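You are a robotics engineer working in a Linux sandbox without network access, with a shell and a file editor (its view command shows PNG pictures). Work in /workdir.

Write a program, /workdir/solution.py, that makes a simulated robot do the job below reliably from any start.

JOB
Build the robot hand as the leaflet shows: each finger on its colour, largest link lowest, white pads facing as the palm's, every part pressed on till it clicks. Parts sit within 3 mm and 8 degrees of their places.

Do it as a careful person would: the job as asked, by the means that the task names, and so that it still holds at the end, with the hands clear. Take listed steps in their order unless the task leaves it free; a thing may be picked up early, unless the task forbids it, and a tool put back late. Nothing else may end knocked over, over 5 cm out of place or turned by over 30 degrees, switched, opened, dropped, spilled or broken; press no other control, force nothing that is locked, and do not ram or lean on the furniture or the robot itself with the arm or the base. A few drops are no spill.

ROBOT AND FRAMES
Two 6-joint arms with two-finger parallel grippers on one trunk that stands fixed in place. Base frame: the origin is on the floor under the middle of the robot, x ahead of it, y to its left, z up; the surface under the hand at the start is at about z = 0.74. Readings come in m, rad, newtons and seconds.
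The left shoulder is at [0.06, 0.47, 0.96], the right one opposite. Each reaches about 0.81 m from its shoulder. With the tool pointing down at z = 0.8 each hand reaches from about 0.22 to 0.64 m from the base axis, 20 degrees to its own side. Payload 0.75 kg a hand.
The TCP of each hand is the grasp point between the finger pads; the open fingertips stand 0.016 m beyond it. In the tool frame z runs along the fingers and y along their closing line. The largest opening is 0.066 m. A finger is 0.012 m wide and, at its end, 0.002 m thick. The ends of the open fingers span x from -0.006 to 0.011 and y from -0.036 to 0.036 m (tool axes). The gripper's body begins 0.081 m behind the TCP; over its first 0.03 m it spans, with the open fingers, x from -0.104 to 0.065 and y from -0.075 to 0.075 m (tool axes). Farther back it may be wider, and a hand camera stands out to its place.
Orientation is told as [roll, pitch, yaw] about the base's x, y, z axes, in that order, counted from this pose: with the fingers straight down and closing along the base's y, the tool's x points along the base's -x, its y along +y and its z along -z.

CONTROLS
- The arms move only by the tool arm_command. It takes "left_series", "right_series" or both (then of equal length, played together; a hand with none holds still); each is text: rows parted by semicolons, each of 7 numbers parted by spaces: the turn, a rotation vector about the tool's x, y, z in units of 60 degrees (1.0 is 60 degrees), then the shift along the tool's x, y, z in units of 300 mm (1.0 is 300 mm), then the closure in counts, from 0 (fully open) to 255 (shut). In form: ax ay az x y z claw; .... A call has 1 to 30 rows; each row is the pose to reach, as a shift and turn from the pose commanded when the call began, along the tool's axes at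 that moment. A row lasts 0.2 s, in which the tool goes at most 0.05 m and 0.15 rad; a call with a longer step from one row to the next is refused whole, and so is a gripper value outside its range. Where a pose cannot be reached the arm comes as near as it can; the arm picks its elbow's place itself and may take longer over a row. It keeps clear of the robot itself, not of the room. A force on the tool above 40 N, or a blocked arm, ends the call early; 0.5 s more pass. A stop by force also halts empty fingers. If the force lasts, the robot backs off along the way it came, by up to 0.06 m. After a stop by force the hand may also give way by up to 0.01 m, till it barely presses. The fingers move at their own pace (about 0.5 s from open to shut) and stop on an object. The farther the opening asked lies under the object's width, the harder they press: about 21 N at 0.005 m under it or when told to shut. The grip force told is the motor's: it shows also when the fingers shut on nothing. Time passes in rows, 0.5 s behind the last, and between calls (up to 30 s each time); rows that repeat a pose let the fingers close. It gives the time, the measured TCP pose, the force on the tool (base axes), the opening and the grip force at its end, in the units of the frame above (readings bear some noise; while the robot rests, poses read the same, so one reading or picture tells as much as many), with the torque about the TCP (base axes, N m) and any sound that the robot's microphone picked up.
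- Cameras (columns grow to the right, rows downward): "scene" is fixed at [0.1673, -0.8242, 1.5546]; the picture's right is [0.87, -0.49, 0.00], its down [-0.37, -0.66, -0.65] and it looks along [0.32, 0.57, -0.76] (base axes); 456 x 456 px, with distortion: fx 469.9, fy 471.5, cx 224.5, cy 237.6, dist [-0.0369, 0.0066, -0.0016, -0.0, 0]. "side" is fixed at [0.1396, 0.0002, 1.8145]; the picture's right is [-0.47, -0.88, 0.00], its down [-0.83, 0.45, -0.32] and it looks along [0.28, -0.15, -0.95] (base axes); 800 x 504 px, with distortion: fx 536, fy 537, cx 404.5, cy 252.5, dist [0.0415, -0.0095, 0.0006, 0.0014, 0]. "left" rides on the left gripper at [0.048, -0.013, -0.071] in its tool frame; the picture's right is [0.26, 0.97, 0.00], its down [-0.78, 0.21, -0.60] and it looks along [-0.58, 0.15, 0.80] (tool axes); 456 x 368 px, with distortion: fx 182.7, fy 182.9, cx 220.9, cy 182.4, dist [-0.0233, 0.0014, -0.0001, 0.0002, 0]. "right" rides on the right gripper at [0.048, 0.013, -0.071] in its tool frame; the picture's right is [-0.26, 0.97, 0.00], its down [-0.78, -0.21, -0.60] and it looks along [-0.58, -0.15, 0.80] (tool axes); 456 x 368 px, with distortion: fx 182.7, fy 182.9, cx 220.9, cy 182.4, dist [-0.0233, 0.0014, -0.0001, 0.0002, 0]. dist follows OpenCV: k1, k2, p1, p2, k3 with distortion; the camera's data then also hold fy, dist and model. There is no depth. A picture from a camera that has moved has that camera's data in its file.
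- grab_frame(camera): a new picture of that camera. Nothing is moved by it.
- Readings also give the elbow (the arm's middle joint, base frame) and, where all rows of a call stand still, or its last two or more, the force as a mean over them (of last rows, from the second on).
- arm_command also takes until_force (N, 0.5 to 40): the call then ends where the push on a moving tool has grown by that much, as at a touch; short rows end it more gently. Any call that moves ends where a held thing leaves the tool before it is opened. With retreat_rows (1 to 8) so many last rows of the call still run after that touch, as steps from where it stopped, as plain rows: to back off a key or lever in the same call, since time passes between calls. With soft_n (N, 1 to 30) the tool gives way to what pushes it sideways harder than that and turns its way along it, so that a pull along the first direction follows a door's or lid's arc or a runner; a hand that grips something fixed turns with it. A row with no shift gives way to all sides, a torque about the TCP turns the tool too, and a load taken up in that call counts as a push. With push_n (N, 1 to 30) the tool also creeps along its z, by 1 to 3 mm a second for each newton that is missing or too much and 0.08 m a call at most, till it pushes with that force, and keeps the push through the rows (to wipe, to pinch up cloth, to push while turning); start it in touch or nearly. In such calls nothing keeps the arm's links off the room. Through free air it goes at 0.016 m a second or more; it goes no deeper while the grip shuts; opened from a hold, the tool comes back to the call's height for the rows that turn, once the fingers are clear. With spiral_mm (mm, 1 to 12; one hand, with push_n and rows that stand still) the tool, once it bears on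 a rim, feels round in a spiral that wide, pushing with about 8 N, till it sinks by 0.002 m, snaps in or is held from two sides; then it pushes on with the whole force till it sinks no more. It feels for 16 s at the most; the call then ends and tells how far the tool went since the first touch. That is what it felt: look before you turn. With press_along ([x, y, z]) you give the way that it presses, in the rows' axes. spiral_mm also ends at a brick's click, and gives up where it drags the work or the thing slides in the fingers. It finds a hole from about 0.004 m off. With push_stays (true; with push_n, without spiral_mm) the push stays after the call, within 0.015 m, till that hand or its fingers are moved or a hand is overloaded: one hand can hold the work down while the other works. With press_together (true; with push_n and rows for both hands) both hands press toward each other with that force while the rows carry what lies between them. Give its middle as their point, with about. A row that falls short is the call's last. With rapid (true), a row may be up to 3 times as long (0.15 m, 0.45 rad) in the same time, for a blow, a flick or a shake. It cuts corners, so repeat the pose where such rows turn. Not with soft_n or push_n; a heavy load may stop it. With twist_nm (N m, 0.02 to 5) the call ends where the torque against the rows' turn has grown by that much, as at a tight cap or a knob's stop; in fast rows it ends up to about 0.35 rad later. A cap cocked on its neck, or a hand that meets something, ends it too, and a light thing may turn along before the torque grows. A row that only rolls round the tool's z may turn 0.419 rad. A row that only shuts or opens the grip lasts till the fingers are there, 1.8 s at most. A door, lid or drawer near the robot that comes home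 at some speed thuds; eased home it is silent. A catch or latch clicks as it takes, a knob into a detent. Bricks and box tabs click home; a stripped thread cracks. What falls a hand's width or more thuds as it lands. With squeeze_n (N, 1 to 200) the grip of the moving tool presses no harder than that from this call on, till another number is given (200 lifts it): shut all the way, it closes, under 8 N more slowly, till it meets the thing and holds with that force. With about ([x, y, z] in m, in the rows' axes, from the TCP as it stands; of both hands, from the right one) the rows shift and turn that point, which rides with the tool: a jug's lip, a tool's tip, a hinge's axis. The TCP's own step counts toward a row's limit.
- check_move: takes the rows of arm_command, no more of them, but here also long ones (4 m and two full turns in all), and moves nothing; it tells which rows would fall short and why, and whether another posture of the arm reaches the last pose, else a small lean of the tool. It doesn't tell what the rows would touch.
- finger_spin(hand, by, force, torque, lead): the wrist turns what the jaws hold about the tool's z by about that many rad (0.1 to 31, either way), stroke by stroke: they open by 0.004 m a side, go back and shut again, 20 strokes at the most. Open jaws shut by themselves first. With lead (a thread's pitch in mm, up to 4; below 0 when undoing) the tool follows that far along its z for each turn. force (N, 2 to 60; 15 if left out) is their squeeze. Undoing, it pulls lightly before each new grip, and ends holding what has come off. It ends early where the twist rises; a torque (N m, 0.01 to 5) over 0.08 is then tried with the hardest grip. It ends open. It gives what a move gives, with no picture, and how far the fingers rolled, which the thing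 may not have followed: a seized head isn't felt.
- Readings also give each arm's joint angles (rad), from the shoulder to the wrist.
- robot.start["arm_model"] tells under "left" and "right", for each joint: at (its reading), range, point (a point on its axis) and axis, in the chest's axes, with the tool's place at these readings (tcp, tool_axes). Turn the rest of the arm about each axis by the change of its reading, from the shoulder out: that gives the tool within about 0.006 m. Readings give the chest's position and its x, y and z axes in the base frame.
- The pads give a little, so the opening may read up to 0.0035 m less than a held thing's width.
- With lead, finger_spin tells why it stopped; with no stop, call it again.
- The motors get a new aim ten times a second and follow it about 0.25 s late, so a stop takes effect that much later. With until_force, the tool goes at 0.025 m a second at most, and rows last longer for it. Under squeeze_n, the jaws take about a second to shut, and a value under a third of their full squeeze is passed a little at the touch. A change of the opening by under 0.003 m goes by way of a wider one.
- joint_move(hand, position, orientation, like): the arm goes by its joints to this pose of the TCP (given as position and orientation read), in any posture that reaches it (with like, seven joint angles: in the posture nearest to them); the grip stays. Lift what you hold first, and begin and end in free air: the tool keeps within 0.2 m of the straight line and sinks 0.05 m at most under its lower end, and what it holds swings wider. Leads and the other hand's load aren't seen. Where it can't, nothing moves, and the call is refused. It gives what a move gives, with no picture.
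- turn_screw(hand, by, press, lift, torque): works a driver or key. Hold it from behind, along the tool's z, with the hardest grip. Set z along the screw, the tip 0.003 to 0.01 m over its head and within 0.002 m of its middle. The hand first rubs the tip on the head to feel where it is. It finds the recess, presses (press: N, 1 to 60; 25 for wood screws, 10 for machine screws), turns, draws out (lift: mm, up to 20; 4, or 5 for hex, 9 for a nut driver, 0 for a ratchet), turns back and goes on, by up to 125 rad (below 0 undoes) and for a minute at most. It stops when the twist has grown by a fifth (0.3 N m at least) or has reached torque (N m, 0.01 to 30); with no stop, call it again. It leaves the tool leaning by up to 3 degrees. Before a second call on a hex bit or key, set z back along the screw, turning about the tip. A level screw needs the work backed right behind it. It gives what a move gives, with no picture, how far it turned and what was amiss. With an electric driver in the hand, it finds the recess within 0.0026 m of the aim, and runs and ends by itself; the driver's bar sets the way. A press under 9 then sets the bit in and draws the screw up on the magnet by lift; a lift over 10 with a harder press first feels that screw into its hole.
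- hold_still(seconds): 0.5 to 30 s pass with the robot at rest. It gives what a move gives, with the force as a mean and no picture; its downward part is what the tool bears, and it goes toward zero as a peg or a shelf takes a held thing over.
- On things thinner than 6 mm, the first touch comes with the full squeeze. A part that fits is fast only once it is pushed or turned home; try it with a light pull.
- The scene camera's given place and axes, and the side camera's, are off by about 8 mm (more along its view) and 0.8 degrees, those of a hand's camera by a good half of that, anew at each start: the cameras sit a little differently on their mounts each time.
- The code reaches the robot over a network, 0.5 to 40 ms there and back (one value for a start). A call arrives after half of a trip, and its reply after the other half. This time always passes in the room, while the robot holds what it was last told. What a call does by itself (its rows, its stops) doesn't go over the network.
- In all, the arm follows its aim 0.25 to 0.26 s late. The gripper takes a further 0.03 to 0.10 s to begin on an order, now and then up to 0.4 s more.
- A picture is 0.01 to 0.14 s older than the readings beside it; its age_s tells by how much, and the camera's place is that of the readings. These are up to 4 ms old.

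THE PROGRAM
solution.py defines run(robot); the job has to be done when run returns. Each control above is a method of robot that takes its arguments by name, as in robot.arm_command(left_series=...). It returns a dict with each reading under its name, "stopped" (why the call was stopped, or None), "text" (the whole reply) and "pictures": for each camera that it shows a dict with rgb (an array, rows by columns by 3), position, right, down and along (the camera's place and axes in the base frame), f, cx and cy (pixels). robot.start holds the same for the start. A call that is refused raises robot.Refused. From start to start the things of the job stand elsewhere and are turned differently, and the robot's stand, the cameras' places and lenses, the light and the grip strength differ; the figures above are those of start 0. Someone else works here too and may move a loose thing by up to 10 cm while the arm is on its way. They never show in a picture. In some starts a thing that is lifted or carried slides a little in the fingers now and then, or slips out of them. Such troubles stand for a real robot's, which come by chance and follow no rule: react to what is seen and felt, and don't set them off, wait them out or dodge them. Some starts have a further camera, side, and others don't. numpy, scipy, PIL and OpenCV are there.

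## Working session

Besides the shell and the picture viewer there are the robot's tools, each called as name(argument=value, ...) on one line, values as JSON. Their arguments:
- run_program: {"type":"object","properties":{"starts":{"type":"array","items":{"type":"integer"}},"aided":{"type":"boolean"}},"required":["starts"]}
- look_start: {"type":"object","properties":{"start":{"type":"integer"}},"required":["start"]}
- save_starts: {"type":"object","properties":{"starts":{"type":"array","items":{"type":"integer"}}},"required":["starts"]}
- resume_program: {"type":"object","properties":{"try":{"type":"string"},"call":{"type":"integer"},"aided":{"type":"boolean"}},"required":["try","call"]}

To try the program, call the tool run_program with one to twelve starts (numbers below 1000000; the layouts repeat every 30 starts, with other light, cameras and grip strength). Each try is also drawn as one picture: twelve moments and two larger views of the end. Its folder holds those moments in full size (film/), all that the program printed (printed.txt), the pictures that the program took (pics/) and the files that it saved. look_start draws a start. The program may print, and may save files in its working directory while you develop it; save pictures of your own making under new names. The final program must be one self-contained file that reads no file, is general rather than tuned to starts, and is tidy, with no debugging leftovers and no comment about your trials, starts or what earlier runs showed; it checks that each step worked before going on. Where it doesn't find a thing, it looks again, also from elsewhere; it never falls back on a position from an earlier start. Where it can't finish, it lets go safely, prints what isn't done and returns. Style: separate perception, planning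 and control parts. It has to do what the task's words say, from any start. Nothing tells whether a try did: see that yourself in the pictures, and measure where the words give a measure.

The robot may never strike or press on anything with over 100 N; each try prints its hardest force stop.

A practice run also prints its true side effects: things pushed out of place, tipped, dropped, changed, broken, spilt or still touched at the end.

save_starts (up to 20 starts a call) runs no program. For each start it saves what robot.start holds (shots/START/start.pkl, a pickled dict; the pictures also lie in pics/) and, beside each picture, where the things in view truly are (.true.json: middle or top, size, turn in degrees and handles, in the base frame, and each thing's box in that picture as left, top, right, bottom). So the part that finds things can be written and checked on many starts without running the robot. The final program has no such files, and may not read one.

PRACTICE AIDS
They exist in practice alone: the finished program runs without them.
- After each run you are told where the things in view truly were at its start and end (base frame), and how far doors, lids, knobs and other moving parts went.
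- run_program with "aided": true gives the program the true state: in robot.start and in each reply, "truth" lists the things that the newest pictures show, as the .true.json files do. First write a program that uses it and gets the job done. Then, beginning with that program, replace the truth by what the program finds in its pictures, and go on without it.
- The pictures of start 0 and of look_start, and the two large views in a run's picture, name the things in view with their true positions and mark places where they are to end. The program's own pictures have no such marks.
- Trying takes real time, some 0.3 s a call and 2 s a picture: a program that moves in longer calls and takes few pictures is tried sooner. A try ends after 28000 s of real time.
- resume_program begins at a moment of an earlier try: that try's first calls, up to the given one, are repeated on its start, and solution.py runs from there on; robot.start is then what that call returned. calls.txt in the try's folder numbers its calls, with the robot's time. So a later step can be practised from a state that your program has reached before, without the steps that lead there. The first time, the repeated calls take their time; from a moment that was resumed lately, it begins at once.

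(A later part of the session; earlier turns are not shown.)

```bash
cd /workdir && cat src/40_planning.py
```

```text
# ======================================================================================================================
# Planning
# ======================================================================================================================

# ---- The arms' kinematics: waist, shoulder, elbow, forearm roll, wrist, hand roll ------------------------------------

SIDES = ("left", "right")
SHOULDERS = {"left": np.array([0.06, 0.47, 0.96]), "right": np.array([0.06, -0.47, 0.96])}
UPPER_ARM, FOREARM, HAND, CRANK = np.hypot(0.3, 0.06), 0.3, 0.2, np.arctan2(0.06, 0.3)
LOWEST = np.array([-2.0, -1.3, 0.55, -2.85, 0.3, -2.85])
HIGHEST = np.array([2.0, 1.2, 2.9, 2.85, 2.08, 2.85])
DOWN = np.diag([-1.0, 1.0, -1.0])


def arm_frames(side, joints):
    """Elbow, wrist, tool pose, and the six joints' axes."""
    waist = turned(Z * joints[0])
    forearm = waist @ turned(Y * (joints[1] + joints[2]))
    rolled = forearm @ turned(Z * joints[3])
    hand = rolled @ turned(Y * joints[4]) @ turned(Z * joints[5])
    elbow = SHOULDERS[side] + UPPER_ARM * (waist @ turned(Y * (joints[1] + CRANK)))[:, 2]
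    wrist = elbow + FOREARM * forearm[:, 2]
    axes = np.array([Z, waist[:, 1], waist[:, 1], forearm[:, 2], rolled[:, 1], hand[:, 2]])
    return elbow, wrist, frame(wrist + HAND * hand[:, 2], hand), axes


def forward(side, joints):
    return arm_frames(side, joints)[2]


def backward(side, poses, longest=0.599):
    """Joint angles for one or many tool poses. What is out of reach comes out with the elbow under its limit."""
    wrist = poses[..., :3, 3] - HAND * poses[..., :3, 2] - SHOULDERS[side]
    reach = np.clip(length(wrist), 0.05, longest)
    waist, slope = np.arctan2(wrist[..., 1], wrist[..., 0]), np.arccos(wrist[..., 2] / length(wrist))
    upper = slope - np.arccos((UPPER_ARM ** 2 + reach ** 2 - FOREARM ** 2) / (2 * UPPER_ARM * reach))
    lower = slope + np.arccos((FOREARM ** 2 + reach ** 2 - UPPER_ARM ** 2) / (2 * FOREARM * reach))
    along = np.stack([np.cos(waist) * np.sin(lower), np.sin(waist) * np.sin(lower), np.cos(lower)], -1)
    across = np.stack([-np.sin(waist), np.cos(waist), 0 * waist], -1)
    hand = np.stack([np.cross(across, along), across, along], -2) @ poses[..., :3, :3]
    return np.stack([waist, upper - CRANK, lower - upper + CRANK, np.arctan2(hand[..., 1, 2], hand[..., 0, 2]),
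                     np.arccos(np.clip(hand[..., 2, 2], -1, 1)), np.arctan2(hand[..., 2, 1], -hand[..., 2, 0])], -1)


def in_reach(point):
    return min(length(point - shoulder) for shoulder in SHOULDERS.values()) < UPPER_ARM + FOREARM + HAND


def strain(joints):
    """What postures cost: nothing when easy, some when stretched or twisted, infinity beyond the limits."""
    cost = (2 * np.maximum(1 - joints[..., 2], 0) + 2 * np.maximum(0.6 - joints[..., 4], 0)
            + 0.15 * joints[..., 3] ** 2 + 0.03 * joints[..., 5] ** 2)
    return np.where(((joints > LOWEST) & (joints < HIGHEST)).all(-1), cost, np.inf)


@dataclass
class Sighting:
    """The palm's pose in a hand camera's frame at these joint readings. It is surest at the point (palm frame)."""
    side: str
    reading: np.ndarray
    palm: np.ndarray
    point: np.ndarray


def calibrate(sightings, mounts):
    """The zero errors of the arms' joints, the cameras' poses in the tool frames and the palm's pose.

    mounts are the cameras' poses as the jaws told them, which leaves open how they are turned about the jaws' tips.
    """
    spreads = np.tile([0.03, 0.025, 0.025, 0.06, 0.05, 0.07] + [0.001] * 3 + [0.012] * 3, 2)

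    def unpack(x):
        arms = dict(zip(SIDES, x[:24].reshape(2, 12)))
        eyes = {side: frame(its[6:9]) @ turned_about(PINCH, its[9:]) @ mounts[side] for side, its in arms.items()}
        return {side: its[:6] for side, its in arms.items()}, eyes, frame(x[24:27], turned(Z * x[27]))

    def misses(x):
        errors, eyes, palm = unpack(x)
        tools = np.array([forward(its.side, its.reading + errors[its.side]) for its in sightings])
        palms = tools @ [eyes[its.side] @ its.palm for its in sightings]
        return np.concatenate([x[:24] / spreads, [(x[26] - TABLE) / 0.001],
                               ((palms - palm) @ points)[:, :3].ravel() / 0.002,
                               turn_of(palms[:, :3, :3] @ palm[:3, :3].T).ravel() / 0.012,
                               (tools - as_read)[:, :3, 3].ravel() / (0.004 * len(sightings) ** 0.5)])

    points = np.array([[*its.point, 1] for its in sightings])[..., None]
    as_read = np.array([forward(its.side, its.reading) for its in sightings])
    guess = as_read[0] @ mounts[sightings[0].side] @ sightings[0].palm
    start = np.concatenate([np.zeros(24), guess[:2, 3], [TABLE, heading(guess[:3, 0])]])
    return unpack(least_squares(misses, start, loss="soft_l1", f_scale=1.5, x_scale="jac", ftol=1e-4).x)


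# ---- Room to move ----------------------------------------------------------------------------------------------------

OPEN_GAP, ARM_RADIUS, ROOMY = 0.066, 0.045, 0.04


class Obstacles:
    """What the arms keep clear of: the given bodies, the robot's own trunk and the table."""

    def __init__(self, bodies):
        self.tree = KDTree(np.vstack([np.empty((0, 3))] + [apply(pose, shape.cloud) for shape, pose in bodies]))

    def clearance(self, shape, pose):
        """How far a body is from the bodies and the trunk, up to ROOMY."""
        centre, trunk = apply(pose, shape.centre), trunk_shape()
        local = apply(inverse(pose), self.tree.data[self.tree.query_ball_point(centre, shape.radius + ROOMY)])
        local = local[((local > shape.corners.min(0) - ROOMY) & (local < shape.corners.max(0) + ROOMY)).all(1)]
        clearance, front = shape.clearance(local).min(initial=ROOMY), trunk.corners[:, 0].max() + ROOMY
        if apply(pose, shape.corners)[:, 0].min() < front:
            points = apply(pose, shape.cloud)
            clearance = trunk.clearance(points[points[:, 0] < front]).min(initial=clearance)
        return clearance

    def room(self, side, joints, gap):
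        """How far the gripper and the forearm are from everything, up to ROOMY."""
        elbow, wrist, tool, _ = arm_frames(side, joints)
        gripper = gripper_shape(round(gap * 1000))
        forearm = self.tree.query(np.linspace(elbow, wrist, 9), distance_upper_bound=ARM_RADIUS + ROOMY)[0]
        return min(self.clearance(gripper, tool), forearm.min() - ARM_RADIUS,
                   apply(tool, gripper.corners)[:, 2].min() - TABLE)


def straight(side, start, goal):
    """The postures that take the tool from one pose to another on a straight line."""
    shift, turn = goal[:3, 3] - start[:3, 3], turn_of(goal[:3, :3] @ start[:3, :3].T)
    shares = np.linspace(0, 1, int(max(length(shift) / 0.008, length(turn) / 0.05)) + 2)[1:]
    return backward(side, np.array([frame(start[:3, 3] + s * shift, turned(s * turn) @ start[:3, :3]) for s in shares]))


def densified(path, step):
    """The same path, with no joint turning by more than the step from one posture to the next."""
    legs = [np.linspace(a, b, int(np.abs(b - a).max() / step) + 2)[1:] for a, b in zip(path, path[1:])]
    return np.vstack([path[0]] + legs)


def rise(side, joints, height):
    """Postures that take the tool straight up to a height; where the wrist can't keep it level, the wrist stays."""
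    tool, path = forward(side, joints), [joints]
    for posture in straight(side, tool, raised(tool, max(height - tool[2, 3], 0))):
        if posture[4] < LOWEST[4] or np.abs(posture - path[-1])[3:].max() > 0.15:
            posture[3:] = path[-1][3:]
        path.append(np.clip(posture, np.minimum(LOWEST, joints), np.maximum(HIGHEST, joints)))


def route(side, start, goal, gap, obstacles, held=None):
    """Postures that lead from one posture to another, over everything between. held: a body in the tool frame."""
    ends = forward(side, start), forward(side, goal)

    def spare(joints):
        tool = forward(side, joints)
        load = ROOMY if held is None else obstacles.clearance(held[0], tool @ held[1])
        return min(obstacles.room(side, joints, gap), load)

    at_ends = spare(start), spare(goal)
    best, best_lack = None, np.inf
    for height in min(end[2, 3] for end in ends) + np.arange(0, 0.34, 0.04):
        path = densified(np.vstack([rise(side, start, height), rise(side, goal, height)[::-1]]), 0.04)
        lack = 0.0
        for joints in path[::2]:
            place = forward(side, joints)[:3, 3]
            wanted = min([0.03] + [at_end - 0.003 + 0.3 * length((place - end[:3, 3])[:2])
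                                   for at_end, end in zip(at_ends, ends)])
            lack = max(lack, wanted - spare(joints))
            if lack >= best_lack:
                break
        if lack < best_lack:
            best, best_lack = path, lack
        if lack <= 0:
            break
    return best


# ---- Places to look from ---------------------------------------------------------------------------------------------

def viewpoints(side, target, distances):
    """All easy postures in which the hand's camera has the target in free sight, with the camera's places."""
    sight = turned(-Y * 12 * DEGREE)[:, 2]
    outward = turned(Z * heading(target - SHOULDERS[side]))
    poses = []
    for lean, sway, spin in itertools.product(range(-30, 61, 15), (-30, 0, 30), range(-135, 136, 45)):
        rotation = (outward @ turned(-Y * lean * DEGREE) @ turned(X * sway * DEGREE) @ turned(Z * spin * DEGREE)
                    @ DOWN @ turned(Y * 12 * DEGREE))
        poses += [frame(target - rotation @ (sight * distance + nominal_eye(side)[:3, 3]), rotation)
                  for distance in distances]
    poses = np.array(poses)
    postures = backward(side, poses)
    easy = strain(postures) < 1.2
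    return postures[easy], (poses @ nominal_eye(side))[easy, :3, 3]


def spread_out(postures, count):
    """So many of the postures, as unlike each other as they can be, in the order of their hand roll."""
    scaled = postures * (2, 2, 1.5, 1.5, 1.5, 0.6)
    chosen = [strain(postures).argmin()]
    while len(chosen) < min(count, len(postures)):
        chosen.append(length(scaled[:, None] - scaled[chosen]).min(1).argmax())
    return sorted(postures[chosen], key=lambda joints: joints[5])


# ---- Grasps and the ways of a part to its seat -----------------------------------------------------------------------

JAW_SPARE, HOVER, PEEP = 0.006, 0.075, 0.036
RELAY_COST, ASKEW_COST, LAST_RESORT = 3.0, 2.0, 10.0


@dataclass(eq=False)
class Grasp:
    """A way to hold a part: the arm, the tool's pose in the part's frame, and the part's width between the jaws."""
    side: str
    tool: np.ndarray
    width: float
    span: float             # what it takes up between the jaws, if they meet it askew
    cost: float
    square: bool            # whether it is fit for pressing the part on

    @property
    def gap(self):
        return min(self.span + 2 * JAW_SPARE, OPEN_GAP)


@dataclass
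class Step:
    """Take the part, as if it had the pose source, and bring it to the pose target: its seat, or a spot between."""
    grasp: Grasp
    source: np.ndarray
    target: np.ndarray
    final: bool
    cost: float


def grasp_on(kind, side, quarters, height, tilt, sway=0, twist=0):
    """The grasp on a pair of a part's faces, at this share of its height. The three angles are in degrees."""
    corners = part_shape(kind, RED).corners
    facing = turned(Z * quarters * np.pi / 2)
    extent = corners @ facing[:, 1]
    pinch = facing[:, 1] * (extent.max() + extent.min()) / 2 + Z * height * kind.height / 1000
    rotation = facing @ turned(Z * twist * DEGREE) @ turned(X * sway * DEGREE) @ turned(Y * tilt * DEGREE) @ DOWN
    square = sway == twist == 0 and abs(tilt) < 55
    cost = ((min(abs(tilt), 60) / 35) ** 2 + (sway / 15) ** 2 + (twist / 20) ** 2 + 0.3 * (height != kind.grips[0])
            + (0 if square else ASKEW_COST))
    return Grasp(side, frame(pinch - rotation @ PINCH, rotation), np.ptp(extent),
                 2 * np.abs((corners - pinch) @ rotation[:, 1]).max(), cost, square)


@functools.cache
def square_grasps(kind):
    ways = itertools.product(SIDES, range(4), kind.grips, (0, 15, -15, 30, -30, 42, -42, 52, -52))
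    return [grasp_on(kind, *way) for way in ways]


@functools.cache
def askew_grasps(kind):
    """Grasps that will do to fetch a part out of a tight place, or to turn one that lies."""
    tilts = [sign * tilt for tilt in (10, 22, 33, 42, 47, 52, 57, 72, 90) for sign in (1, -1)]
    ways = itertools.product(SIDES, range(4), [np.mean(kind.grips)], tilts, (0, 12, -12, 20, -20), (0, 14, -14))
    return [grasp_on(kind, *way) for way in ways]


def grasp_in_hand(planned, kind, held):
    """The grasp that has come of a planned one, the part having this pose in the tool frame."""
    tool = inverse(held)
    pinch = apply(tool, PINCH) * 1000
    square = (planned.square and length(pinch[:2]) < 0.25 * kind.width and abs(tool[2, 1]) < 0.1 and tool[2, 2] < -0.5
              and 0.2 < pinch[2] / kind.height < kind.grips[1] + 0.14)
    return dataclasses.replace(planned, tool=tool, square=square)


def has_slid(planned, actual):
    slide = inverse(planned.tool) @ actual.tool
    return length(apply(slide, PINCH) - PINCH) > 0.005 or length(turn_of(slide[:3, :3])) > 7 * DEGREE


def hovering(grip):
    """The tool's pose over a grip, from which the camera has the part in its picture."""
    return raised(grip, HOVER - 0.035 * max(-grip[2, 0], 0))


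def alike(kind, pose):
    """The poses that are as good as this one."""
    turns = (0, 30, 60) if kind is FINGERTIP else (0,)
    return np.array([pose @ frame(rotation=turned(Z * turn * DEGREE)) for turn in turns])


class Stances:
    """What it costs to hold a part at each of some poses with each grasp. Clearance is checked only when it matters.

    Without obstacles, all are free.
    """

    def __init__(self, grasps, poses, obstacles=None, lift=HOVER):
        self.grasps, self.poses, self.obstacles, self.lift = grasps, poses, obstacles, lift
        self.costs = np.zeros((len(grasps), len(poses)))
        self.checked = np.full(self.costs.shape, obstacles is None)
        for side in {grasp.side for grasp in grasps if obstacles}:
            its = [i for i, grasp in enumerate(grasps) if grasp.side == side]
            tools = poses @ np.array([grasps[i].tool for i in its])[:, None]
            self.costs[its] = np.maximum(strain(backward(side, tools)), strain(backward(side, raised(tools, lift))))

    def charged(self, surcharge=lambda grasp: 0):
        """Adds what the grasps themselves cost."""
        self.costs += np.array([grasp.cost + surcharge(grasp) for grasp in self.grasps])[:, None]
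        return self

    def holds(self, grasp, pose):
        """Whether the cost of this grasp at this pose (both by number) is final already; it is afterwards."""
        if self.checked[grasp, pose]:
            return True
        self.checked[grasp, pose] = True
        side, tool, gap = self.grasps[grasp].side, self.poses[pose] @ self.grasps[grasp].tool, self.grasps[grasp].gap
        room = ROOMY
        for height in (0, 0.02, 0.045, self.lift):
            room = min(room, self.obstacles.room(side, backward(side, raised(tool, height)), gap))
            if room < -0.001:
                self.costs[grasp, pose] = np.inf
                return False
        self.costs[grasp, pose] += 2.5 * max(1 - room / 0.011, 0) ** 2 + LAST_RESORT * (room < 0.002)
        return False

    def cheapest(self, count):
        """So many of the cheapest grasps that have room, with their costs."""
        while True:
            best = [(grasp, self.costs[grasp].argmin()) for grasp in np.argsort(self.costs.min(1))[:count]]
            best = [which for which in best if np.isfinite(self.costs[which])]
            if all([self.holds(*which) for which in best]):
                return [(self.grasps[grasp], self.costs[grasp, pose]) for grasp, pose in best]


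def best_step(sources, seats, spots=None, again=None):
    """The first step of the cheapest way to a seat, or None.

    With spots the way leads over one of them, where the part is taken up as again tells. Without again, the spot is
    one that is near to the seat.
    """
    while True:
        taking = sources.costs.min(1)[:, None]
        if spots is None:
            totals = taking + seats.costs
        elif again is None:
            totals = taking + spots.costs + 10 * length((spots.poses - seats.poses[0])[:, :2, 3]) + LAST_RESORT
        else:
            onward = again.costs + (seats.costs.min(1) + [grasp.cost for grasp in seats.grasps])[:, None]
            totals = taking + spots.costs + onward.min(0) + RELAY_COST
        if not np.isfinite(totals).any():
            return None
        grasp, target = np.unravel_index(totals.argmin(), totals.shape)
        source = sources.costs[grasp].argmin()
        needs = [(sources, grasp, source), (spots or seats, grasp, target)]
        if again is not None:
            second = onward[:, target].argmin()
            needs += [(seats, second, seats.costs[second].argmin()), (again, second, target)]
        if all(stances.holds(*which) for stances, *which in needs):
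            return Step(sources.grasps[grasp], sources.poses[source], (spots or seats).poses[target], spots is None,
                        totals[grasp, target])


def free_spots(bench, part, rotation):
    """Poses in which the part, turned like this but for its heading, could rest well apart from everything else."""
    places = np.mgrid[0.23:0.56:0.04, -0.36:0.37:0.04, TABLE:TABLE + 1].reshape(3, -1).T
    places = places[bench.on_table(places, 0.045)]
    for shunned in bench.shunned:
        places = places[length((places - shunned)[:, :2]) > 0.06]
    others = Obstacles(bench.bodies()).tree
    gaps = np.min([others.query(places + Z * height)[0] for height in (0.01, 0.04)], axis=0)
    places = places[gaps >= min(0.048, np.sort(gaps)[-10])]
    poses = [resting(part.kind, turned(Z * turn) @ rotation, np.zeros(2)) for turn in np.arange(12) * np.pi / 6]
    return np.array([frame(place * (1, 1, 0)) @ pose for place in places for pose in poses])


def plan(bench, part, seat, surcharge, held=None, later=None):
    """The next step on the part's way to its seat, or None.

    surcharge gives an extra cost for a grasp; held is the grasp that holds the part already. With later, the
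    obstacles at the time when its turn comes, the step only brings it to a spot from which it can be taken then.
    """
    now, built, squares = Obstacles(bench.bodies(but=part)), Obstacles(bench.fixtures), square_grasps(part.kind)
    poses, seats = alike(part.kind, part.pose), Stances(squares, alike(part.kind, seat), built, PEEP)

    def relays(sources, rotation, onward):
        places = free_spots(bench, part, rotation)
        spots = Stances(sources.grasps, places, now)
        again = spots if sources.grasps is squares and not later else Stances(squares, places, later or now)
        return best_step(sources, onward, spots, again) or best_step(sources, onward, spots)

    def options():
        """Ever more roundabout steps, each with the cost under which no further one need be sought."""
        sources = Stances([held], poses) if held else Stances(squares, poses, now).charged(surcharge)
        if not later and (not held or held.square):
            yield best_step(sources, Stances([held], seats.poses, built, PEEP) if held else seats), RELAY_COST
        yield relays(sources, RESTS[0], seats), LAST_RESORT
        if not held:
            grasps = Stances(askew_grasps(part.kind), poses, now).charged(surcharge).cheapest(24)
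            sources = Stances([grasp for grasp, _ in grasps], poses, now).charged(surcharge)
            yield relays(sources, RESTS[0], seats), np.inf
        if held or not part.upright:
            rotation = DOWN @ held.tool[:3, :3].T if held else part.pose[:3, :3]
            yield relays(sources, rotation, Stances(squares, seats.poses)), np.inf

    best = None
    for step, enough in options():
        best = min(filter(None, (best, step)), key=lambda option: option.cost, default=None)
        if best and best.cost < enough:
            break
    return best


def obstacles_at_turn_of(bench, part):
    """The obstacles as they will be, at the worst, when this part's turn comes."""
    layer = LAYERS.index(part.kind)
    built = [(part_shape(kind, colour), seat_of(bench.palm, colour, kind)) for kind in LAYERS[:layer + 1]
             for colour in bench.open_seats(kind) if (kind, colour) != (part.kind, part.colour)]
    waiting = [other.body for other in bench.loose if other is not part and LAYERS.index(other.kind) > layer]
    return Obstacles(bench.fixtures + built + waiting)


def taking_cost(part, obstacles, grasps):
    """What the easiest of these ways to take the part costs."""
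    cheapest = Stances(grasps, alike(part.kind, part.pose), obstacles).charged().cheapest(1)
    return cheapest[0][1] if cheapest else np.inf


# ---- Feeling for the peg ---------------------------------------------------------------------------------------------

def next_aim(seen, tried):
    """Where the peg is likeliest to be caught, given where it was seen and the places where it was missed."""
    places = seen + np.mgrid[-0.006:0.0061:0.0005, -0.006:0.0061:0.0005, 0:1].reshape(3, -1).T
    odds = 1 / (1 + (length(places - seen) / 0.002) ** 2) ** 2.5

    def caught(offsets):
        return 1 / (1 + (length(offsets[..., :2]) / 0.0019) ** 8)

    for place in tried:
        odds *= 1 - 0.95 * caught(places - place)
    return places[(caught(places[:, None] - places) @ odds).argmax()]
```

```bash
cd /workdir && cat src/30_perception.py
```

```text
# ======================================================================================================================
# Perception
# ======================================================================================================================

CHROMA = np.array([[1, -0.5, -0.5], [-0.5, 1, -0.5], [-0.5, -0.5, 1], [0.5, 0.5, -1]], np.float32)
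GAMMA = 1.5


def camera_of(picture):
    axes = np.column_stack([picture["right"], picture["down"], picture["along"]])
    return frame(picture["position"], Rotation.from_matrix(axes).as_matrix())


class View:
    """A white-balanced picture with its camera.

    shares tells how much of each pixel is of each stuff. Edges are sought in the signals, which are about linear in
    the light: signal 0 is the brightness, signals 1 to 4 are the colours.
    """

    def __init__(self, picture, camera):
        self.camera = camera
        self.focal = np.array([picture["f"], picture.get("fy", picture["f"])])
        self.middle = np.array([picture["cx"], picture["cy"]])
        self.distortion = np.array(picture.get("dist", np.zeros(5)), float)
        image = picture["rgb"].astype(np.float32)
        plain = image[::3, ::3].reshape(-1, 3)
        plain = plain[(plain.min(1) > 45) & (plain.max(1) < 245)]
        image /= np.median(plain / plain.mean(1, keepdims=True), 0) * np.median(plain.mean(1))
        chroma = image @ CHROMA.T
        self.image, self.light, self.size = image, image.mean(2), np.array(image.shape[1::-1])
        self.signals = [image ** GAMMA @ weights for weights in (np.full(3, 1 / 3, np.float32), *CHROMA)]
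        strength = np.clip((chroma.max(2) / np.maximum(image.max(2), 0.25) - 0.22) / 0.2, 0, 1)
        self.shares = {colour: strength * (chroma.argmax(2) == colour - 1) for colour in COLOURS}
        self.shares[DARK] = (1 - strength) * np.clip((0.62 - self.light) / 0.25, 0, 1)
        self.shares[WHITE] = 1 - strength - self.shares[DARK]

    @property
    def eye(self):
        return self.camera[:3, 3]

    def project(self, points):
        """Pixels of points in the base frame; points behind or far beside the camera land outside the picture."""
        local = (points - self.eye) @ self.camera[:3, :3]
        depth = np.maximum(local[..., 2], np.maximum(length(local[..., :2]) / 2.2, 1e-9))
        x, y = local[..., 0] / depth, local[..., 1] / depth
        k1, k2, p1, p2, k3 = self.distortion
        r = x * x + y * y
        gain = 1 + r * (k1 + r * (k2 + r * k3))
        bent = [x * gain + 2 * p1 * x * y + p2 * (r + 2 * x * x), y * gain + p1 * (r + 2 * y * y) + 2 * p2 * x * y]
        return np.stack(bent, -1) * self.focal + self.middle

    def rays(self, pixels):
        matrix = np.array([[self.focal[0], 0, self.middle[0]], [0, self.focal[1], self.middle[1]], [0, 0, 1]])
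        flat = cv2.undistortPoints(np.asarray(pixels, float).reshape(-1, 1, 2), matrix, self.distortion).reshape(-1, 2)
        return unit(np.column_stack([flat, np.ones(len(flat))])) @ self.camera[:3, :3].T

    def inside(self, pixels, margin=1):
        return ((pixels >= margin) & (pixels <= self.size - 1 - margin)).all(-1)

    def at_height(self, rays, height):
        return self.eye + rays * ((height - self.eye[2]) / np.minimum(rays[..., 2:], -0.05))

    def open_mask(self, bodies):
        """1 where none of these bodies can hide a part on the table."""
        columns, rows = np.meshgrid(*[np.arange(1.5, n, 4) for n in self.size])
        rays = self.rays(np.dstack([columns, rows]))
        distance, stuff = cast(bodies, self.eye, rays)
        hides = (stuff == UNKNOWN) | (self.eye[2] + rays[:, 2] * np.minimum(distance, 9) > TABLE + 0.02) & (stuff > 0)
        mask = cv2.resize(1 - hides.reshape(rows.shape).astype(np.float32), None, fx=4, fy=4)
        return (mask[:self.size[1], :self.size[0]] > 0.9).astype(np.float32)


def sample(image, pixels, mode=cv2.INTER_LINEAR):
    """The image at a two-dimensional array of pixels; 0 outside."""
    return cv2.remap(image, pixels.astype(np.float32), None, mode)


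# ---- Fitting a model to the edges in a picture -----------------------------------------------------------------------

def outline(view, shape, pose):
    """Points about 2.5 pixels apart on the silhouette and sharp edges of a body, with the edges' directions."""
    front = shape.planes[:, :3] @ apply(inverse(pose), view.eye) + shape.planes[:, 3] > 0
    one, other = front[shape.faces].T
    sharp = shape.planes[shape.faces, :3].prod(1).sum(1) < 0.3
    edges = apply(pose, shape.edges[(one != other) | (one & other & sharp)])
    ends = view.project(edges)
    counts = np.clip(np.round(length(ends[:, 0] - ends[:, 1]) / 2.5), 1, 60).astype(int)
    edge = np.repeat(np.arange(len(edges)), counts)
    share = (np.arange(len(edge)) - np.repeat(np.cumsum(counts) - counts, counts) + 0.5) / counts[edge]
    direction = edges[edge, 1] - edges[edge, 0]
    return edges[edge, 0] + direction * share[:, None], direction


def expected_steps(stuff):
    """From the stuff met across each edge (six probes): the signal that steps there, the step's sign, and its worth."""
    before, after = stuff[:, 2], stuff[:, 3]
    signal, sign, worth = np.zeros(len(stuff), int), np.zeros(len(stuff)), np.zeros(len(stuff))
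    coloured = [(side >= RED) & (side <= YELLOW) for side in (before, after)]
    is_before, is_after = stuff == before[:, None], stuff == after[:, None]
    even_before, even_after = is_before[:, :3].all(1), is_after[:, 3:].all(1)
    grey = even_before & even_after & ~coloured[0] & ~coloured[1] & (before != after)
    worth[grey] = 0.6
    sign[grey] = ((before == DARK) * 1.0 - (after == DARK))[grey]
    fold = is_before.all(1) & coloured[0]
    signal[fold], worth[fold] = before[fold], 0.3
    ends = coloured[0] & even_before & ~is_before[:, 3:].any(1)
    signal[ends], sign[ends], worth[ends] = before[ends], -1, 1
    begins = coloured[1] & even_after & ~is_after[:, :3].any(1)
    signal[begins], sign[begins], worth[begins] = after[begins], 1, 1
    worth[((stuff == METAL) | (stuff == UNKNOWN)).any(1) & ~ends & ~begins] = 0
    return signal, sign, worth


def edge_slopes(view, lines, normals, signal, sign):
    """How steeply the picture steps, in the way that is expected, at each pixel of the lines across the edges.

    A colour in deep shade gives a faint signal, so a step in brightness adds to it where the colour's share ends.
    """
    def slopes(image, its):
        along = normals[its, None, ::-1] * (-1, 1)
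        profile = sum(sample(image, lines[its] + along * beside, cv2.INTER_CUBIC) for beside in (-0.8, 0, 0.8)) / 3
        return profile[:, 4:] + profile[:, 3:-1] - profile[:, 1:-3] - profile[:, :-4]

    slope = np.zeros((len(lines), lines.shape[1] - 4))
    for i in np.unique(signal):
        its = signal == i
        step, way = slopes(view.signals[i], its), sign[its, None]
        slope[its] = np.where(way == 0, np.abs(step), step * way)
        if i in COLOURS:
            before, after = (sample(view.shares[i], lines[its, 2:-2] + normals[its, None] * far) for far in (-2, 2))
            slope[its] += 0.3 * np.abs(slopes(view.signals[0], its)) * np.clip(way * (after - before), 0, 1)
    return slope


def match_edges(view, bodies, others, reach):
    """Searches across the bodies' visible edges. Gives points, normals, offsets in pixels, worths and firmness."""
    points, directions = (np.vstack(part) for part in zip(*[outline(view, *body) for body in bodies]))
    seen = view.inside(view.project(points), 4)
    sight = points[seen] - view.eye
    seen[seen] = cast(bodies + others, view.eye, unit(sight))[0] > length(sight) - 3e-4
    if seen.sum() < 8:
        return None
    points, pixels = points[seen], view.project(points[seen])
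    normals = unit(view.project(points + directions[seen] * 1e-3) - pixels + 1e-15)[:, ::-1] * (-1, 1)
    probes = pixels[:, None] + normals[:, None] * np.array([-2.4, -1.4, -0.3, 0.3, 1.4, 2.4])[:, None]
    signal, sign, worth = expected_steps(cast(bodies + others, view.eye, view.rays(probes))[1].reshape(-1, 6))
    steps = np.arange(-reach - 1.5, reach + 1.51, 0.5)
    slope = edge_slopes(view, pixels[:, None] + normals[:, None] * steps[:, None], normals, signal, sign)
    left, mid, right, steps = slope[:, :-2], slope[:, 1:-1], slope[:, 2:], steps[3:-3]
    peaks = mid * (mid >= left) * (mid > right)
    best = np.arange(len(points)), (peaks * np.exp(-0.5 * (steps / reach) ** 2)).argmax(1)
    bend = np.minimum(left[best] - 2 * mid[best] + right[best], -1e-9)
    offsets = steps[best[1]] + 0.25 * np.clip((left[best] - right[best]) / bend, -1, 1)
    return points, normals, offsets, worth, np.clip((peaks[best] - 0.03) / 0.1, 0, 1)


def fit(view, bodies, others, shift, turn, reach, axes=np.eye(3), pivot=None):
    """Moves the bodies as one till their edges meet the picture's; the other bodies only hide them.

    shift and turn tell how far off they may be along and about the axes, reach how many pixels that makes.
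    Gives the motion, and the share of the visible edges that are met.
    """
    pivot = apply(bodies[0][1], bodies[0][0].centre) if pivot is None else pivot
    both = np.kron(np.eye(2), axes)
    prior = both @ np.diag(np.concatenate([shift * np.ones(3), turn * np.ones(3)]) ** -2.0) @ both.T
    state, motion, share = np.zeros(6), np.eye(4), 0.0
    for reach in [r for r in (16, 12, 9, 6, 4, 3) if r <= reach] + [2, 2]:
        matches = match_edges(view, moved(bodies, motion), others, reach)
        if matches is None:
            return np.eye(4), 0.0
        points, normals, offsets, worth, firmness = matches
        pixels = view.project(points)
        gain = ((view.project(points + 1e-6 * np.eye(3)[:, None]) - pixels) * normals).sum(2).T / 1e-6
        jacobian = np.column_stack([gain, np.cross(points - pivot - state[:3], gain)])
        step = np.zeros(6)
        for scale in reach / np.array([2, 3, 5, 5]):
            weights = worth * firmness / (1 + ((offsets - jacobian @ step) / scale) ** 2) ** 2 / (2 * scale) ** 2
            step = np.linalg.solve(jacobian.T @ (jacobian * weights[:, None]) + prior,
                                   jacobian.T @ (weights * offsets) - prior @ state)
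        state += step
        motion = frame(pivot + state[:3], turned(state[3:])) @ frame(-pivot)
        share = (worth * firmness * (np.abs(offsets - jacobian @ step) < 1)).sum() / max(worth.sum(), 8)
    return motion, share


def best_fit(view, bodies, others, guesses, enough, **spread):
    """Fits from one guess (a motion) after the other till one is good enough. Gives the best."""
    best = np.eye(4), -1.0
    for guess in guesses:
        motion, share = fit(view, moved(bodies, guess), others, **spread)
        if share > best[1] + 0.05:
            best = motion @ guess, share
        if share >= enough:
            break
    return best


def shifts(distance):
    """Guesses for a body that stands where it is believed to, or this far beside."""
    return [frame(distance * way) for way in (0 * Z, X, -X, Y, -Y)]


def find_eye(picture, side, gap):
    """The hand camera's true pose in the tool frame, from the jaws in its picture, and how well they were met."""
    view = View(picture, nominal_eye(side))
    motion, share = best_fit(view, [(jaws_shape(round(gap * 1000, 1), DARK), np.eye(4))], [], shifts(0.004), 1.0,
                             shift=0.005, turn=0.004, reach=12)
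    return inverse(motion) @ view.camera, share


# ---- The palm and the leaflet ----------------------------------------------------------------------------------------

def socket_rows(view):
    """Pixels of four spots that lie like the palm's red, green, blue and yellow patches, the likeliest first."""
    patches = np.array(list(SOCKETS.values())) / 1000
    spots = []
    for colour, height in zip(SOCKETS, patches[:, 1]):
        _, _, sizes, pixels = cv2.connectedComponentsWithStats((view.shares[colour] > 0.5).astype(np.uint8))
        pixels = pixels[1:][sizes[1:, cv2.CC_STAT_AREA] > 25]
        if not len(pixels):
            return []
        spots.append(list(zip(pixels, view.at_height(view.rays(pixels), TABLE + height)[:, :2])))
    rows = []
    for red, green, blue in itertools.product(*spots[:3]):
        span = (blue[1] - red[1]) / (patches[2, 0] - patches[0, 0])
        bend = length((red[1] + blue[1]) / 2 - green[1])
        if 0.7 < length(span) < 1.4 and bend < 0.012:
            yellow = min(spots[3], key=lambda spot: length(green[1] + span * patches[3, 0] - spot[1]))
            miss = length(green[1] + span * patches[3, 0] - yellow[1])
            if miss < 0.035:
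                pose = frame((*green[1], TABLE), turned(Z * heading(span)))
                rows.append((bend + miss / 3, pose, np.array([red[0], green[0], blue[0], yellow[0]])))
    return [row[1:] for row in sorted(rows, key=lambda row: row[0])]


def find_palm(view, jaws):
    """The bare palm's pose as this camera has it, be the camera some degrees off; or None."""
    patches = np.array([(x, 0, z) for x, z in SOCKETS.values()]) / 1000
    best, best_share = None, 0.55
    for guess, pixels in socket_rows(view)[:4]:
        def posed(x):
            return guess @ frame(x[:3], turned(x[3:]))

        def misses(x):
            return np.concatenate([(view.project(apply(posed(x), patches)) - pixels).ravel() / 2, x[3:5] / 0.05])

        pose = posed(least_squares(misses, np.zeros(6)).x)
        motion, share = fit(view, [(palm_shape(), pose)], [jaws], shift=0.015, turn=0.08, reach=9)
        if share > best_share:
            best, best_share = motion @ pose, share
    return best


def find_assembly(view, assembly, hand, point, distance=0.007):
    """The motion that takes the palm and its parts to where this view has them, and the share of their edges met."""
    return best_fit(view, assembly, hand, shifts(distance), 0.85, shift=distance, turn=2 * distance, reach=9,
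                    pivot=point)


def find_leans(view, palm, fingers, hand):
    """For each finger, a list of bodies on the palm: the motion by which it leans, and the share of its edges met."""
    offset, _ = find_assembly(view, sum(fingers, [palm]), hand, fingers[0][0][1][:3, 3])
    nudge, _ = fit(view, moved([palm], offset), hand + moved(sum(fingers, []), offset), shift=0.002, turn=0.008, reach=3)
    offset, leans = nudge @ offset, []
    for finger in fingers:
        others = moved(sum([other for other in fingers if other is not finger], [palm]), offset)
        lean, share = fit(view, moved(finger, offset), hand + others, shift=0.0005, turn=(0.04, 0.04, 0.005), reach=6,
                          pivot=apply(offset, finger[0][1][:3, 3]))
        leans.append((inverse(offset) @ lean @ offset, share))
    return leans


def joint_shift(point, looks):
    """The level shift of a point that best meets some looks: (eye, motion, share). Each is sure across its sight."""
    weights, total = 0.02 * np.eye(2), np.zeros(2)
    for eye, motion, share in looks:
        along = unit(point - eye)[:2]
< truncated lines 279-289 >
...)), np.tile(-Y, (len(flank), 1)), np.tile(Y, (len(flank), 1))])
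    images = [(view, view.light * mask) for view, mask in views]

    def contrast(places, turn, width):
        pairs = np.vstack([rim + inward * width, rim - inward * width]) @ turned(Z * turn).T
        total = np.zeros(len(places))
        for view, image in images:
            inner, outer = np.split(sample(image, view.project(places[:, None] + pairs)), 2, axis=1)
            step = np.clip((inner - outer) / (outer + 1e-6), -0.1, 0.25)
            total += (step * (outer > 0.6) * (inner > 0.3)).sum(1)
        return total

    place, turn, score = palm[:3, 3] + 0.25 * X, 0.0, 0.0
    for width, xs, ys, turns in ((0.014, 0.18, 0.45, 0.45), (0.007, 0.02, 0.03, 0.06), (0.004, 0.008, 0.012, 0.025)):
        places = np.mgrid[-xs:xs:width, -ys:ys:1.5 * width, 0:1].reshape(3, -1).T + place
        scores = [(contrast(places, a, width), a) for a in turn + np.arange(-turns, turns + 1e-6, width * 4)]
        score, turn = max(scores, key=lambda pair: pair[0].max())
        place = places[score.argmax()]
    return frame(place, turned(Z * turn)) if score.max() > 4 else None


# ---- Loose parts -----------------------------------------------------------------------------------------------------

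CELL, TEMPLATE_CELLS, SHIFT_CELLS = 0.002, 19, 7
TURN_STEPS, SLOPE_STEP, RANGE_STEP = 24, 7.5 * DEGREE, 0.35
SIGHT_HEIGHT, SIGHT_RANGE, LYING_ODDS = 0.02, 0.56, 0.92
PAINTS = {RED: (1.03, 0.35, 0.3), GREEN: (0.28, 0.74, 0.35), BLUE: (0.33, 0.57, 1.08), YELLOW: (1.27, 1.03, 0.22)}
# Paint and grey of each stuff, on a flank and on top; the table's grey is 1.
SHADES = {RED: ((0.53, 0.07), (0.9, 0.12)), DARK: ((0.02, 0.27), (0.04, 0.36)), WHITE: ((0, 0.74), (0.05, 1.0)),
          METAL: ((0.22, 0.45), (0, 1.3))}


def window(eye, point, cells):
    """A square of points round this one, four to a cell, that faces the eye and stands upright in its sight."""
    along = unit(point - eye)
    across = unit(np.cross(along, Z) - 1e-9 * Y)
    steps = (np.arange(4 * cells + 2) - 2 * cells - 0.5) * CELL / 2
    return point + steps[None, :, None] * across + steps[:, None, None] * np.cross(along, across)


def to_cells(image):
    return cv2.resize(image.astype(np.float32), None, fx=0.5, fy=0.5, interpolation=cv2.INTER_AREA)


def drawn(kind, pose, eye, points):
    """How a part would look in a window. For each point: paint, grey less the table's, and nearness to the part."""
    shape, rays = part_shape(kind, RED), unit(points - eye).reshape(-1, 3)
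    centre = apply(pose, shape.centre)
    depth, stuff = shape.cast(pose, eye, rays)
    look = np.zeros((len(rays), 3), np.float32)
    if centre[2] < TABLE + 0.035:
        ground = eye + rays * (TABLE - eye[2]) / np.minimum(rays[:, 2:], -0.05)
        look[:, 1] = -0.38 * np.exp(-(length((ground - centre)[:, :2]) / (kind.width / 1000)) ** 2)
    hit = stuff > 0
    surface = eye + rays[hit] * depth[hit, None]
    up = shape.normals(apply(inverse(pose), surface)) @ pose[2, :3]
    if kind is FINGERTIP:
        look[hit, 1] = 0.4 * up + 24 * (surface[:, 2] - centre[2]) - 0.24
    else:
        shades = np.array([SHADES.get(made_of, SHADES[RED]) for made_of in range(UNKNOWN)])
        flank, top = shades[stuff[hit]].swapaxes(0, 1)
        look[hit, :2] = flank + up[:, None] * (top - flank) - (0, 1)
    look[hit, 2] = 1
    look = look.reshape(points.shape)
    look[..., 2] = cv2.dilate(look[..., 2], cv2.getStructuringElement(cv2.MORPH_ELLIPSE, (19, 19)))
    return cv2.GaussianBlur(look, (0, 0), 4 * length(centre - eye))


def seen(view, mask, colour, points):
    """What the picture has in a window. For each point: paint, grey less the table's, and how much it counts."""
    pixels = view.project(points).astype(np.float32)
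    image, weight = sample(view.image, pixels, cv2.INTER_CUBIC), sample(mask, pixels)
    foreign = sum(sample(view.shares[other], pixels) for other in COLOURS if other != colour)
    plain = weight * sample(view.shares[WHITE], pixels) > 0.8
    image /= np.percentile(image[plain].mean(1), 65) if plain.sum() > 200 else 1
    if colour == WHITE:
        return np.dstack([0.6 * foreign, (image.mean(2) - 1) * (1 - foreign), weight])
    amounts = image @ np.linalg.pinv([PAINTS[colour], np.ones(3)]) - (0, 1)
    return np.dstack([amounts * (1 - foreign[..., None]), weight * (1 - 0.7 * foreign)])


def explained(evidence, look):
    """By how much a look brings down the squared error of the evidence."""
    return (evidence[..., 2:] * look[..., :2] * (2 * evidence[..., :2] - look[..., :2])).sum()


def likeness(evidence, look):
    """How alike evidence and look are round the part, a slope of the light apart: 1 at best."""
    root = np.sqrt(evidence[..., 2] * look[..., 2]).reshape(-1, 1)
    slopes = np.column_stack([np.ones(len(root)), np.indices(look.shape[:2]).reshape(2, -1).T]) * root
    both = np.dstack([evidence[..., :2], look[..., :2]]).reshape(-1, 4) * root
    found, due = np.split(both - slopes @ np.linalg.lstsq(slopes, both, rcond=None)[0], 2, axis=1)
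    spread = max(np.sqrt((found ** 2).sum() * (due ** 2).sum()), 0.7 * (due ** 2).sum(), 1e-9)
    return (found * due).sum() / spread * np.sqrt((root ** 2).sum() / look[..., 2].sum())


@functools.cache
def templates(kind, rest, slope_step, range_step):
    """A resting part as drawn for each turn step, seen along x and downward at this slope and range."""
    along = np.sin(slope_step * SLOPE_STEP) * X - np.cos(slope_step * SLOPE_STEP) * Z
    point = Z * (TABLE + SIGHT_HEIGHT)
    eye = point - along * np.exp(range_step * RANGE_STEP)
    looks = []
    for step in range(1 if kind is FINGERTIP and rest == 0 else TURN_STEPS):
        rotation = turned(Z * step * 2 * np.pi / TURN_STEPS) @ RESTS[rest]
        height = apply(resting(kind, rotation, point), part_shape(kind, RED).centre)[2]
        pose = resting(kind, rotation, point + along * (height - point[2]) / along[2])
        looks.append(to_cells(drawn(kind, pose, eye, window(eye, point, TEMPLATE_CELLS))))
    return np.array(looks, np.float16).reshape(len(looks), -1, 3)


def seeds(view, mask):
    """Places on the table where a colour, or a white spot, stands out, as (colour, point) pairs."""
    cell = 0.004
    steps = np.arange(-SIGHT_RANGE, SIGHT_RANGE, cell, dtype=np.float32)
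    points = np.dstack([*np.meshgrid(steps + view.eye[0], steps + view.eye[1]),
                        np.full((len(steps),) * 2, TABLE + SIGHT_HEIGHT)])
    pixels, sight = view.project(points).astype(np.float32), points - view.eye
    distance = length(sight)
    usable = (sample(mask, pixels) > 0.9) & (distance < SIGHT_RANGE) & (sight[..., 2] < -0.4 * distance)

    def blurred(image, width):
        return cv2.GaussianBlur(image, (0, 0), width / cell)

    maps = {colour: blurred(sample(view.shares[colour] * mask, pixels), 0.009) - 0.15 for colour in COLOURS}
    light = sample(view.light, pixels)
    grey = usable * sample(view.shares[WHITE], pixels) + 1e-6
    around = blurred(light * grey, 0.018) / blurred(grey, 0.018)
    maps[WHITE] = blurred(grey * (light / (around + 1e-6) - 1), 0.005) - 0.06
    return [(colour, point) for colour, peaks in maps.items()
            for point in points[usable & (peaks > 0) & (peaks == cv2.dilate(peaks, np.ones((5, 5))))]]


def rests_of(colour):
    return range(2 if colour == WHITE else len(RESTS))


def recognise(view, mask, colour, point, rests):
    """The part that best explains the picture near the point, and how much it explains."""
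    cells = to_cells(seen(view, mask, colour, window(view.eye, point, TEMPLATE_CELLS + SHIFT_CELLS)))
    size = 2 * TEMPLATE_CELLS + 1
    shifted = np.lib.stride_tricks.sliding_window_view(cells, (size, size), (0, 1))
    shifted = np.moveaxis(shifted, 2, 0).reshape(3, -1, size * size)
    paint, grey = shifted[:2] * shifted[2]
    sight = point - view.eye
    slope, distance = round(np.arccos(-unit(sight)[2]) / SLOPE_STEP), round(np.log(length(sight)) / RANGE_STEP)
    found = []
    for kind in [FINGERTIP] if colour == WHITE else LINKS:
        for rest in rests:
            looks = templates(kind, rest, slope, distance).astype(np.float32)
            its_paint, its_grey = looks[..., :2].T.copy()
            gains = 2 * (paint @ its_paint + grey @ its_grey) - shifted[2] @ (its_paint ** 2 + its_grey ** 2)
            gains *= 1 if rest == 0 else LYING_ODDS
            shift, step = np.unravel_index(gains.argmax(), gains.shape)
            found.append((gains.max(), kind, rest, shift, step, looks[step], gains.max(0)))
    gain, kind, rest, shift, step, look, by_turn = max(found, key=lambda match: match[0])
    rotation = turned(Z * (heading(sight) + step * 2 * np.pi / TURN_STEPS)) @ RESTS[rest]
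    height = apply(resting(kind, rotation, point), part_shape(kind, RED).centre)[2]
    aim = to_cells(window(view.eye, point, SHIFT_CELLS)).reshape(-1, 3)[shift]
    part = Part(kind, colour, resting(kind, rotation, view.at_height(unit(aim - view.eye), height)))
    part.weight = likeness(*[cells.reshape(size, size, 3) for cells in (shifted[:, shift].T, look)])
    if kind is not FINGERTIP and rest == 0:
        part.votes = np.roll(by_turn, 1 - step).reshape(4, -1)[:, :3].max(1) - gain
    return gain, part


def free_share(view, mask, part):
    return sample(mask, view.project(apply(part.pose, part.shape.corners))[None]).mean()


def find_parts(view, mask, places, lying_within):
    """The loose parts that the view shows at these seeds. Their weights tell how good a look it gives of them."""
    matches = [recognise(view, mask, colour, point, [0]) for colour, point in places]
    for i, (colour, point) in enumerate(places):
        if matches[i][1].weight < 0.88 and length(point - view.eye) < lying_within:
            matches[i] = recognise(view, mask, colour, point, rests_of(colour))
    parts = []
    for _, part in sorted(matches, key=lambda match: -match[0]):
        if part.weight > 0.68 and all(length((part.centre - other.centre)[:2]) > 0.022 for other in parts):
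            parts.append(part)
    for part in parts:
        part.weight = part.weight ** 4 * (0.1 + free_share(view, mask, part) ** 6) / length(part.centre - view.eye) ** 2
        part.votes *= min(part.weight / 20, 1)
    return parts


def is_gone(view, mask, part):
    """Whether the view shows nothing like the part where it should be."""
    points = window(view.eye, part.centre, TEMPLATE_CELLS)
    return likeness(seen(view, mask, part.colour, points), drawn(part.kind, part.pose, view.eye, points)) < 0.35


def quarter_turned(pose, quarters):
    return pose @ frame(rotation=turned(Z * quarters * np.pi / 2))


def fit_resting(view, shape, pose, others, guesses=(np.eye(4),)):
    """Fits a part on the table from near by. Gives its pose and the share of its edges that are met."""
    motion, share = best_fit(view, [(shape, pose)], others, guesses, 0.6, shift=(0.004, 0.004, 0.002),
                             turn=(0.005, 0.005, 0.12), reach=4)
    return motion @ pose, share


def weigh(view, mask, part, options):
    """How much of the picture round a part each option explains; an option is a kind and a pose."""
    points = window(view.eye, part.centre, TEMPLATE_CELLS + 3)
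    evidence = seen(view, mask, part.colour, points)
    return np.array([explained(evidence, drawn(kind, pose, view.eye, points)) / 4 for kind, pose in options])


def examine(view, mask, part, others):
    """Fits a part from near by, in the quarter turn that all looks so far speak for. Gives the share of edges met."""
    fits = [fit_resting(view, part.shape, part.pose, others, shifts(0.005))]
    if part.upright and part.kind is not FINGERTIP:
        fits += [fit_resting(view, part.shape, quarter_turned(fits[0][0], turn), others) for turn in (1, 2, 3)]
        gains = weigh(view, mask, part, [(part.kind, pose) for pose, _ in fits])
        note("examine", str(part), part.votes, gains - gains.max(), np.array([100 * f[1] for f in fits]))
        votes = np.maximum(part.votes, -50) + np.maximum(gains - gains.max(), -40)
        fits, part.votes = fits[votes.argmax():], np.roll(votes - votes.max(), -votes.argmax())
    part.pose, share = fits[0]
    return share


def identify(looks, part):
    """Settles what a part is and how it rests, from close looks: (view, open mask, other bodies) triples."""
    options = [recognise(view, mask, part.colour, part.centre, [rest])[1]
               for view, mask, _ in looks for rest in rests_of(part.colour)]
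    totals = 0
    for view, mask, others in looks:
        fits = [(option.kind, fit_resting(view, *option.body, others, shifts(0.004))[0]) for option in options]
        totals = totals + weigh(view, mask, part, fits) * [1 if option.upright else 0.98 for option in options]
    note("identify", [o.kind.name[:2] for o in options], totals)
    part.kind, part.pose = fits[totals.argmax()]
    part.votes, part.doubtful, part.studied = np.zeros(4), False, True
    for view, mask, others in looks:
        examine(view, mask, part, others)


# ---- The part in the hand --------------------------------------------------------------------------------------------

SHRINK = 0.001      # so much farther off than it is does a held link seem, for its rounded edges


def slides(tool, pose):
    """Ways in which a held part may have shifted since it had this pose, the smallest first."""
    pinch, (x, y, z) = apply(tool, PINCH), tool[:3, :3].T
    face = max([*pose[:3, :3].T, *-pose[:3, :3].T], key=lambda normal: normal @ y)
    squared = turned_about(pinch, np.cross(face, y))
    down = unit(y[2] * y - Z + 1e-6 * z)
    ways = sorted(itertools.product((0, 1, -1), (0, 1, -1, 2, 3)), key=length)
    return [np.eye(4)] + [frame(0.006 * (aside * np.cross(down, y) + sunk * down)) @ squared for aside, sunk in ways]


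def find_in_hand(view, jaws, body, others, askew):
    """The pose of the part between the jaws, and the share of its edges that are met.

    A swing about the closing line shows but faintly, so it is believed only if it meets clearly more edges.
    """
    def fitted(guesses, swing):
        return best_fit(view, [body], [jaws] + others, guesses, 0.75, shift=(0.003, 0.0007, 0.003),
                        turn=(wobble, swing, wobble), reach=6, axes=tool[:3, :3], pivot=apply(tool, PINCH))

    (shape, pose), tool, wobble = body, jaws[1], 0.1 if askew else 0.02
    motion, share = unswung, _ = fitted(slides(tool, pose), 0.03)
    for swing in (0, 0.25, -0.25, 0.5, -0.5):
        if share < 0.9:
            guess = turned_about(apply(unswung @ pose, shape.centre), swing * tool[:3, 1]) @ unswung
            swung, its_share = fitted([fitted([guess], 0.3)[0]], 0.3)
            if its_share > share + (0.1 if motion is unswung else 0.02):
                motion, share = swung, its_share
    shrink = SHRINK if shape.stuff[0] in COLOURS else 0
    return frame(shrink * unit(view.eye - apply(pose, shape.centre))) @ motion @ pose, share
```

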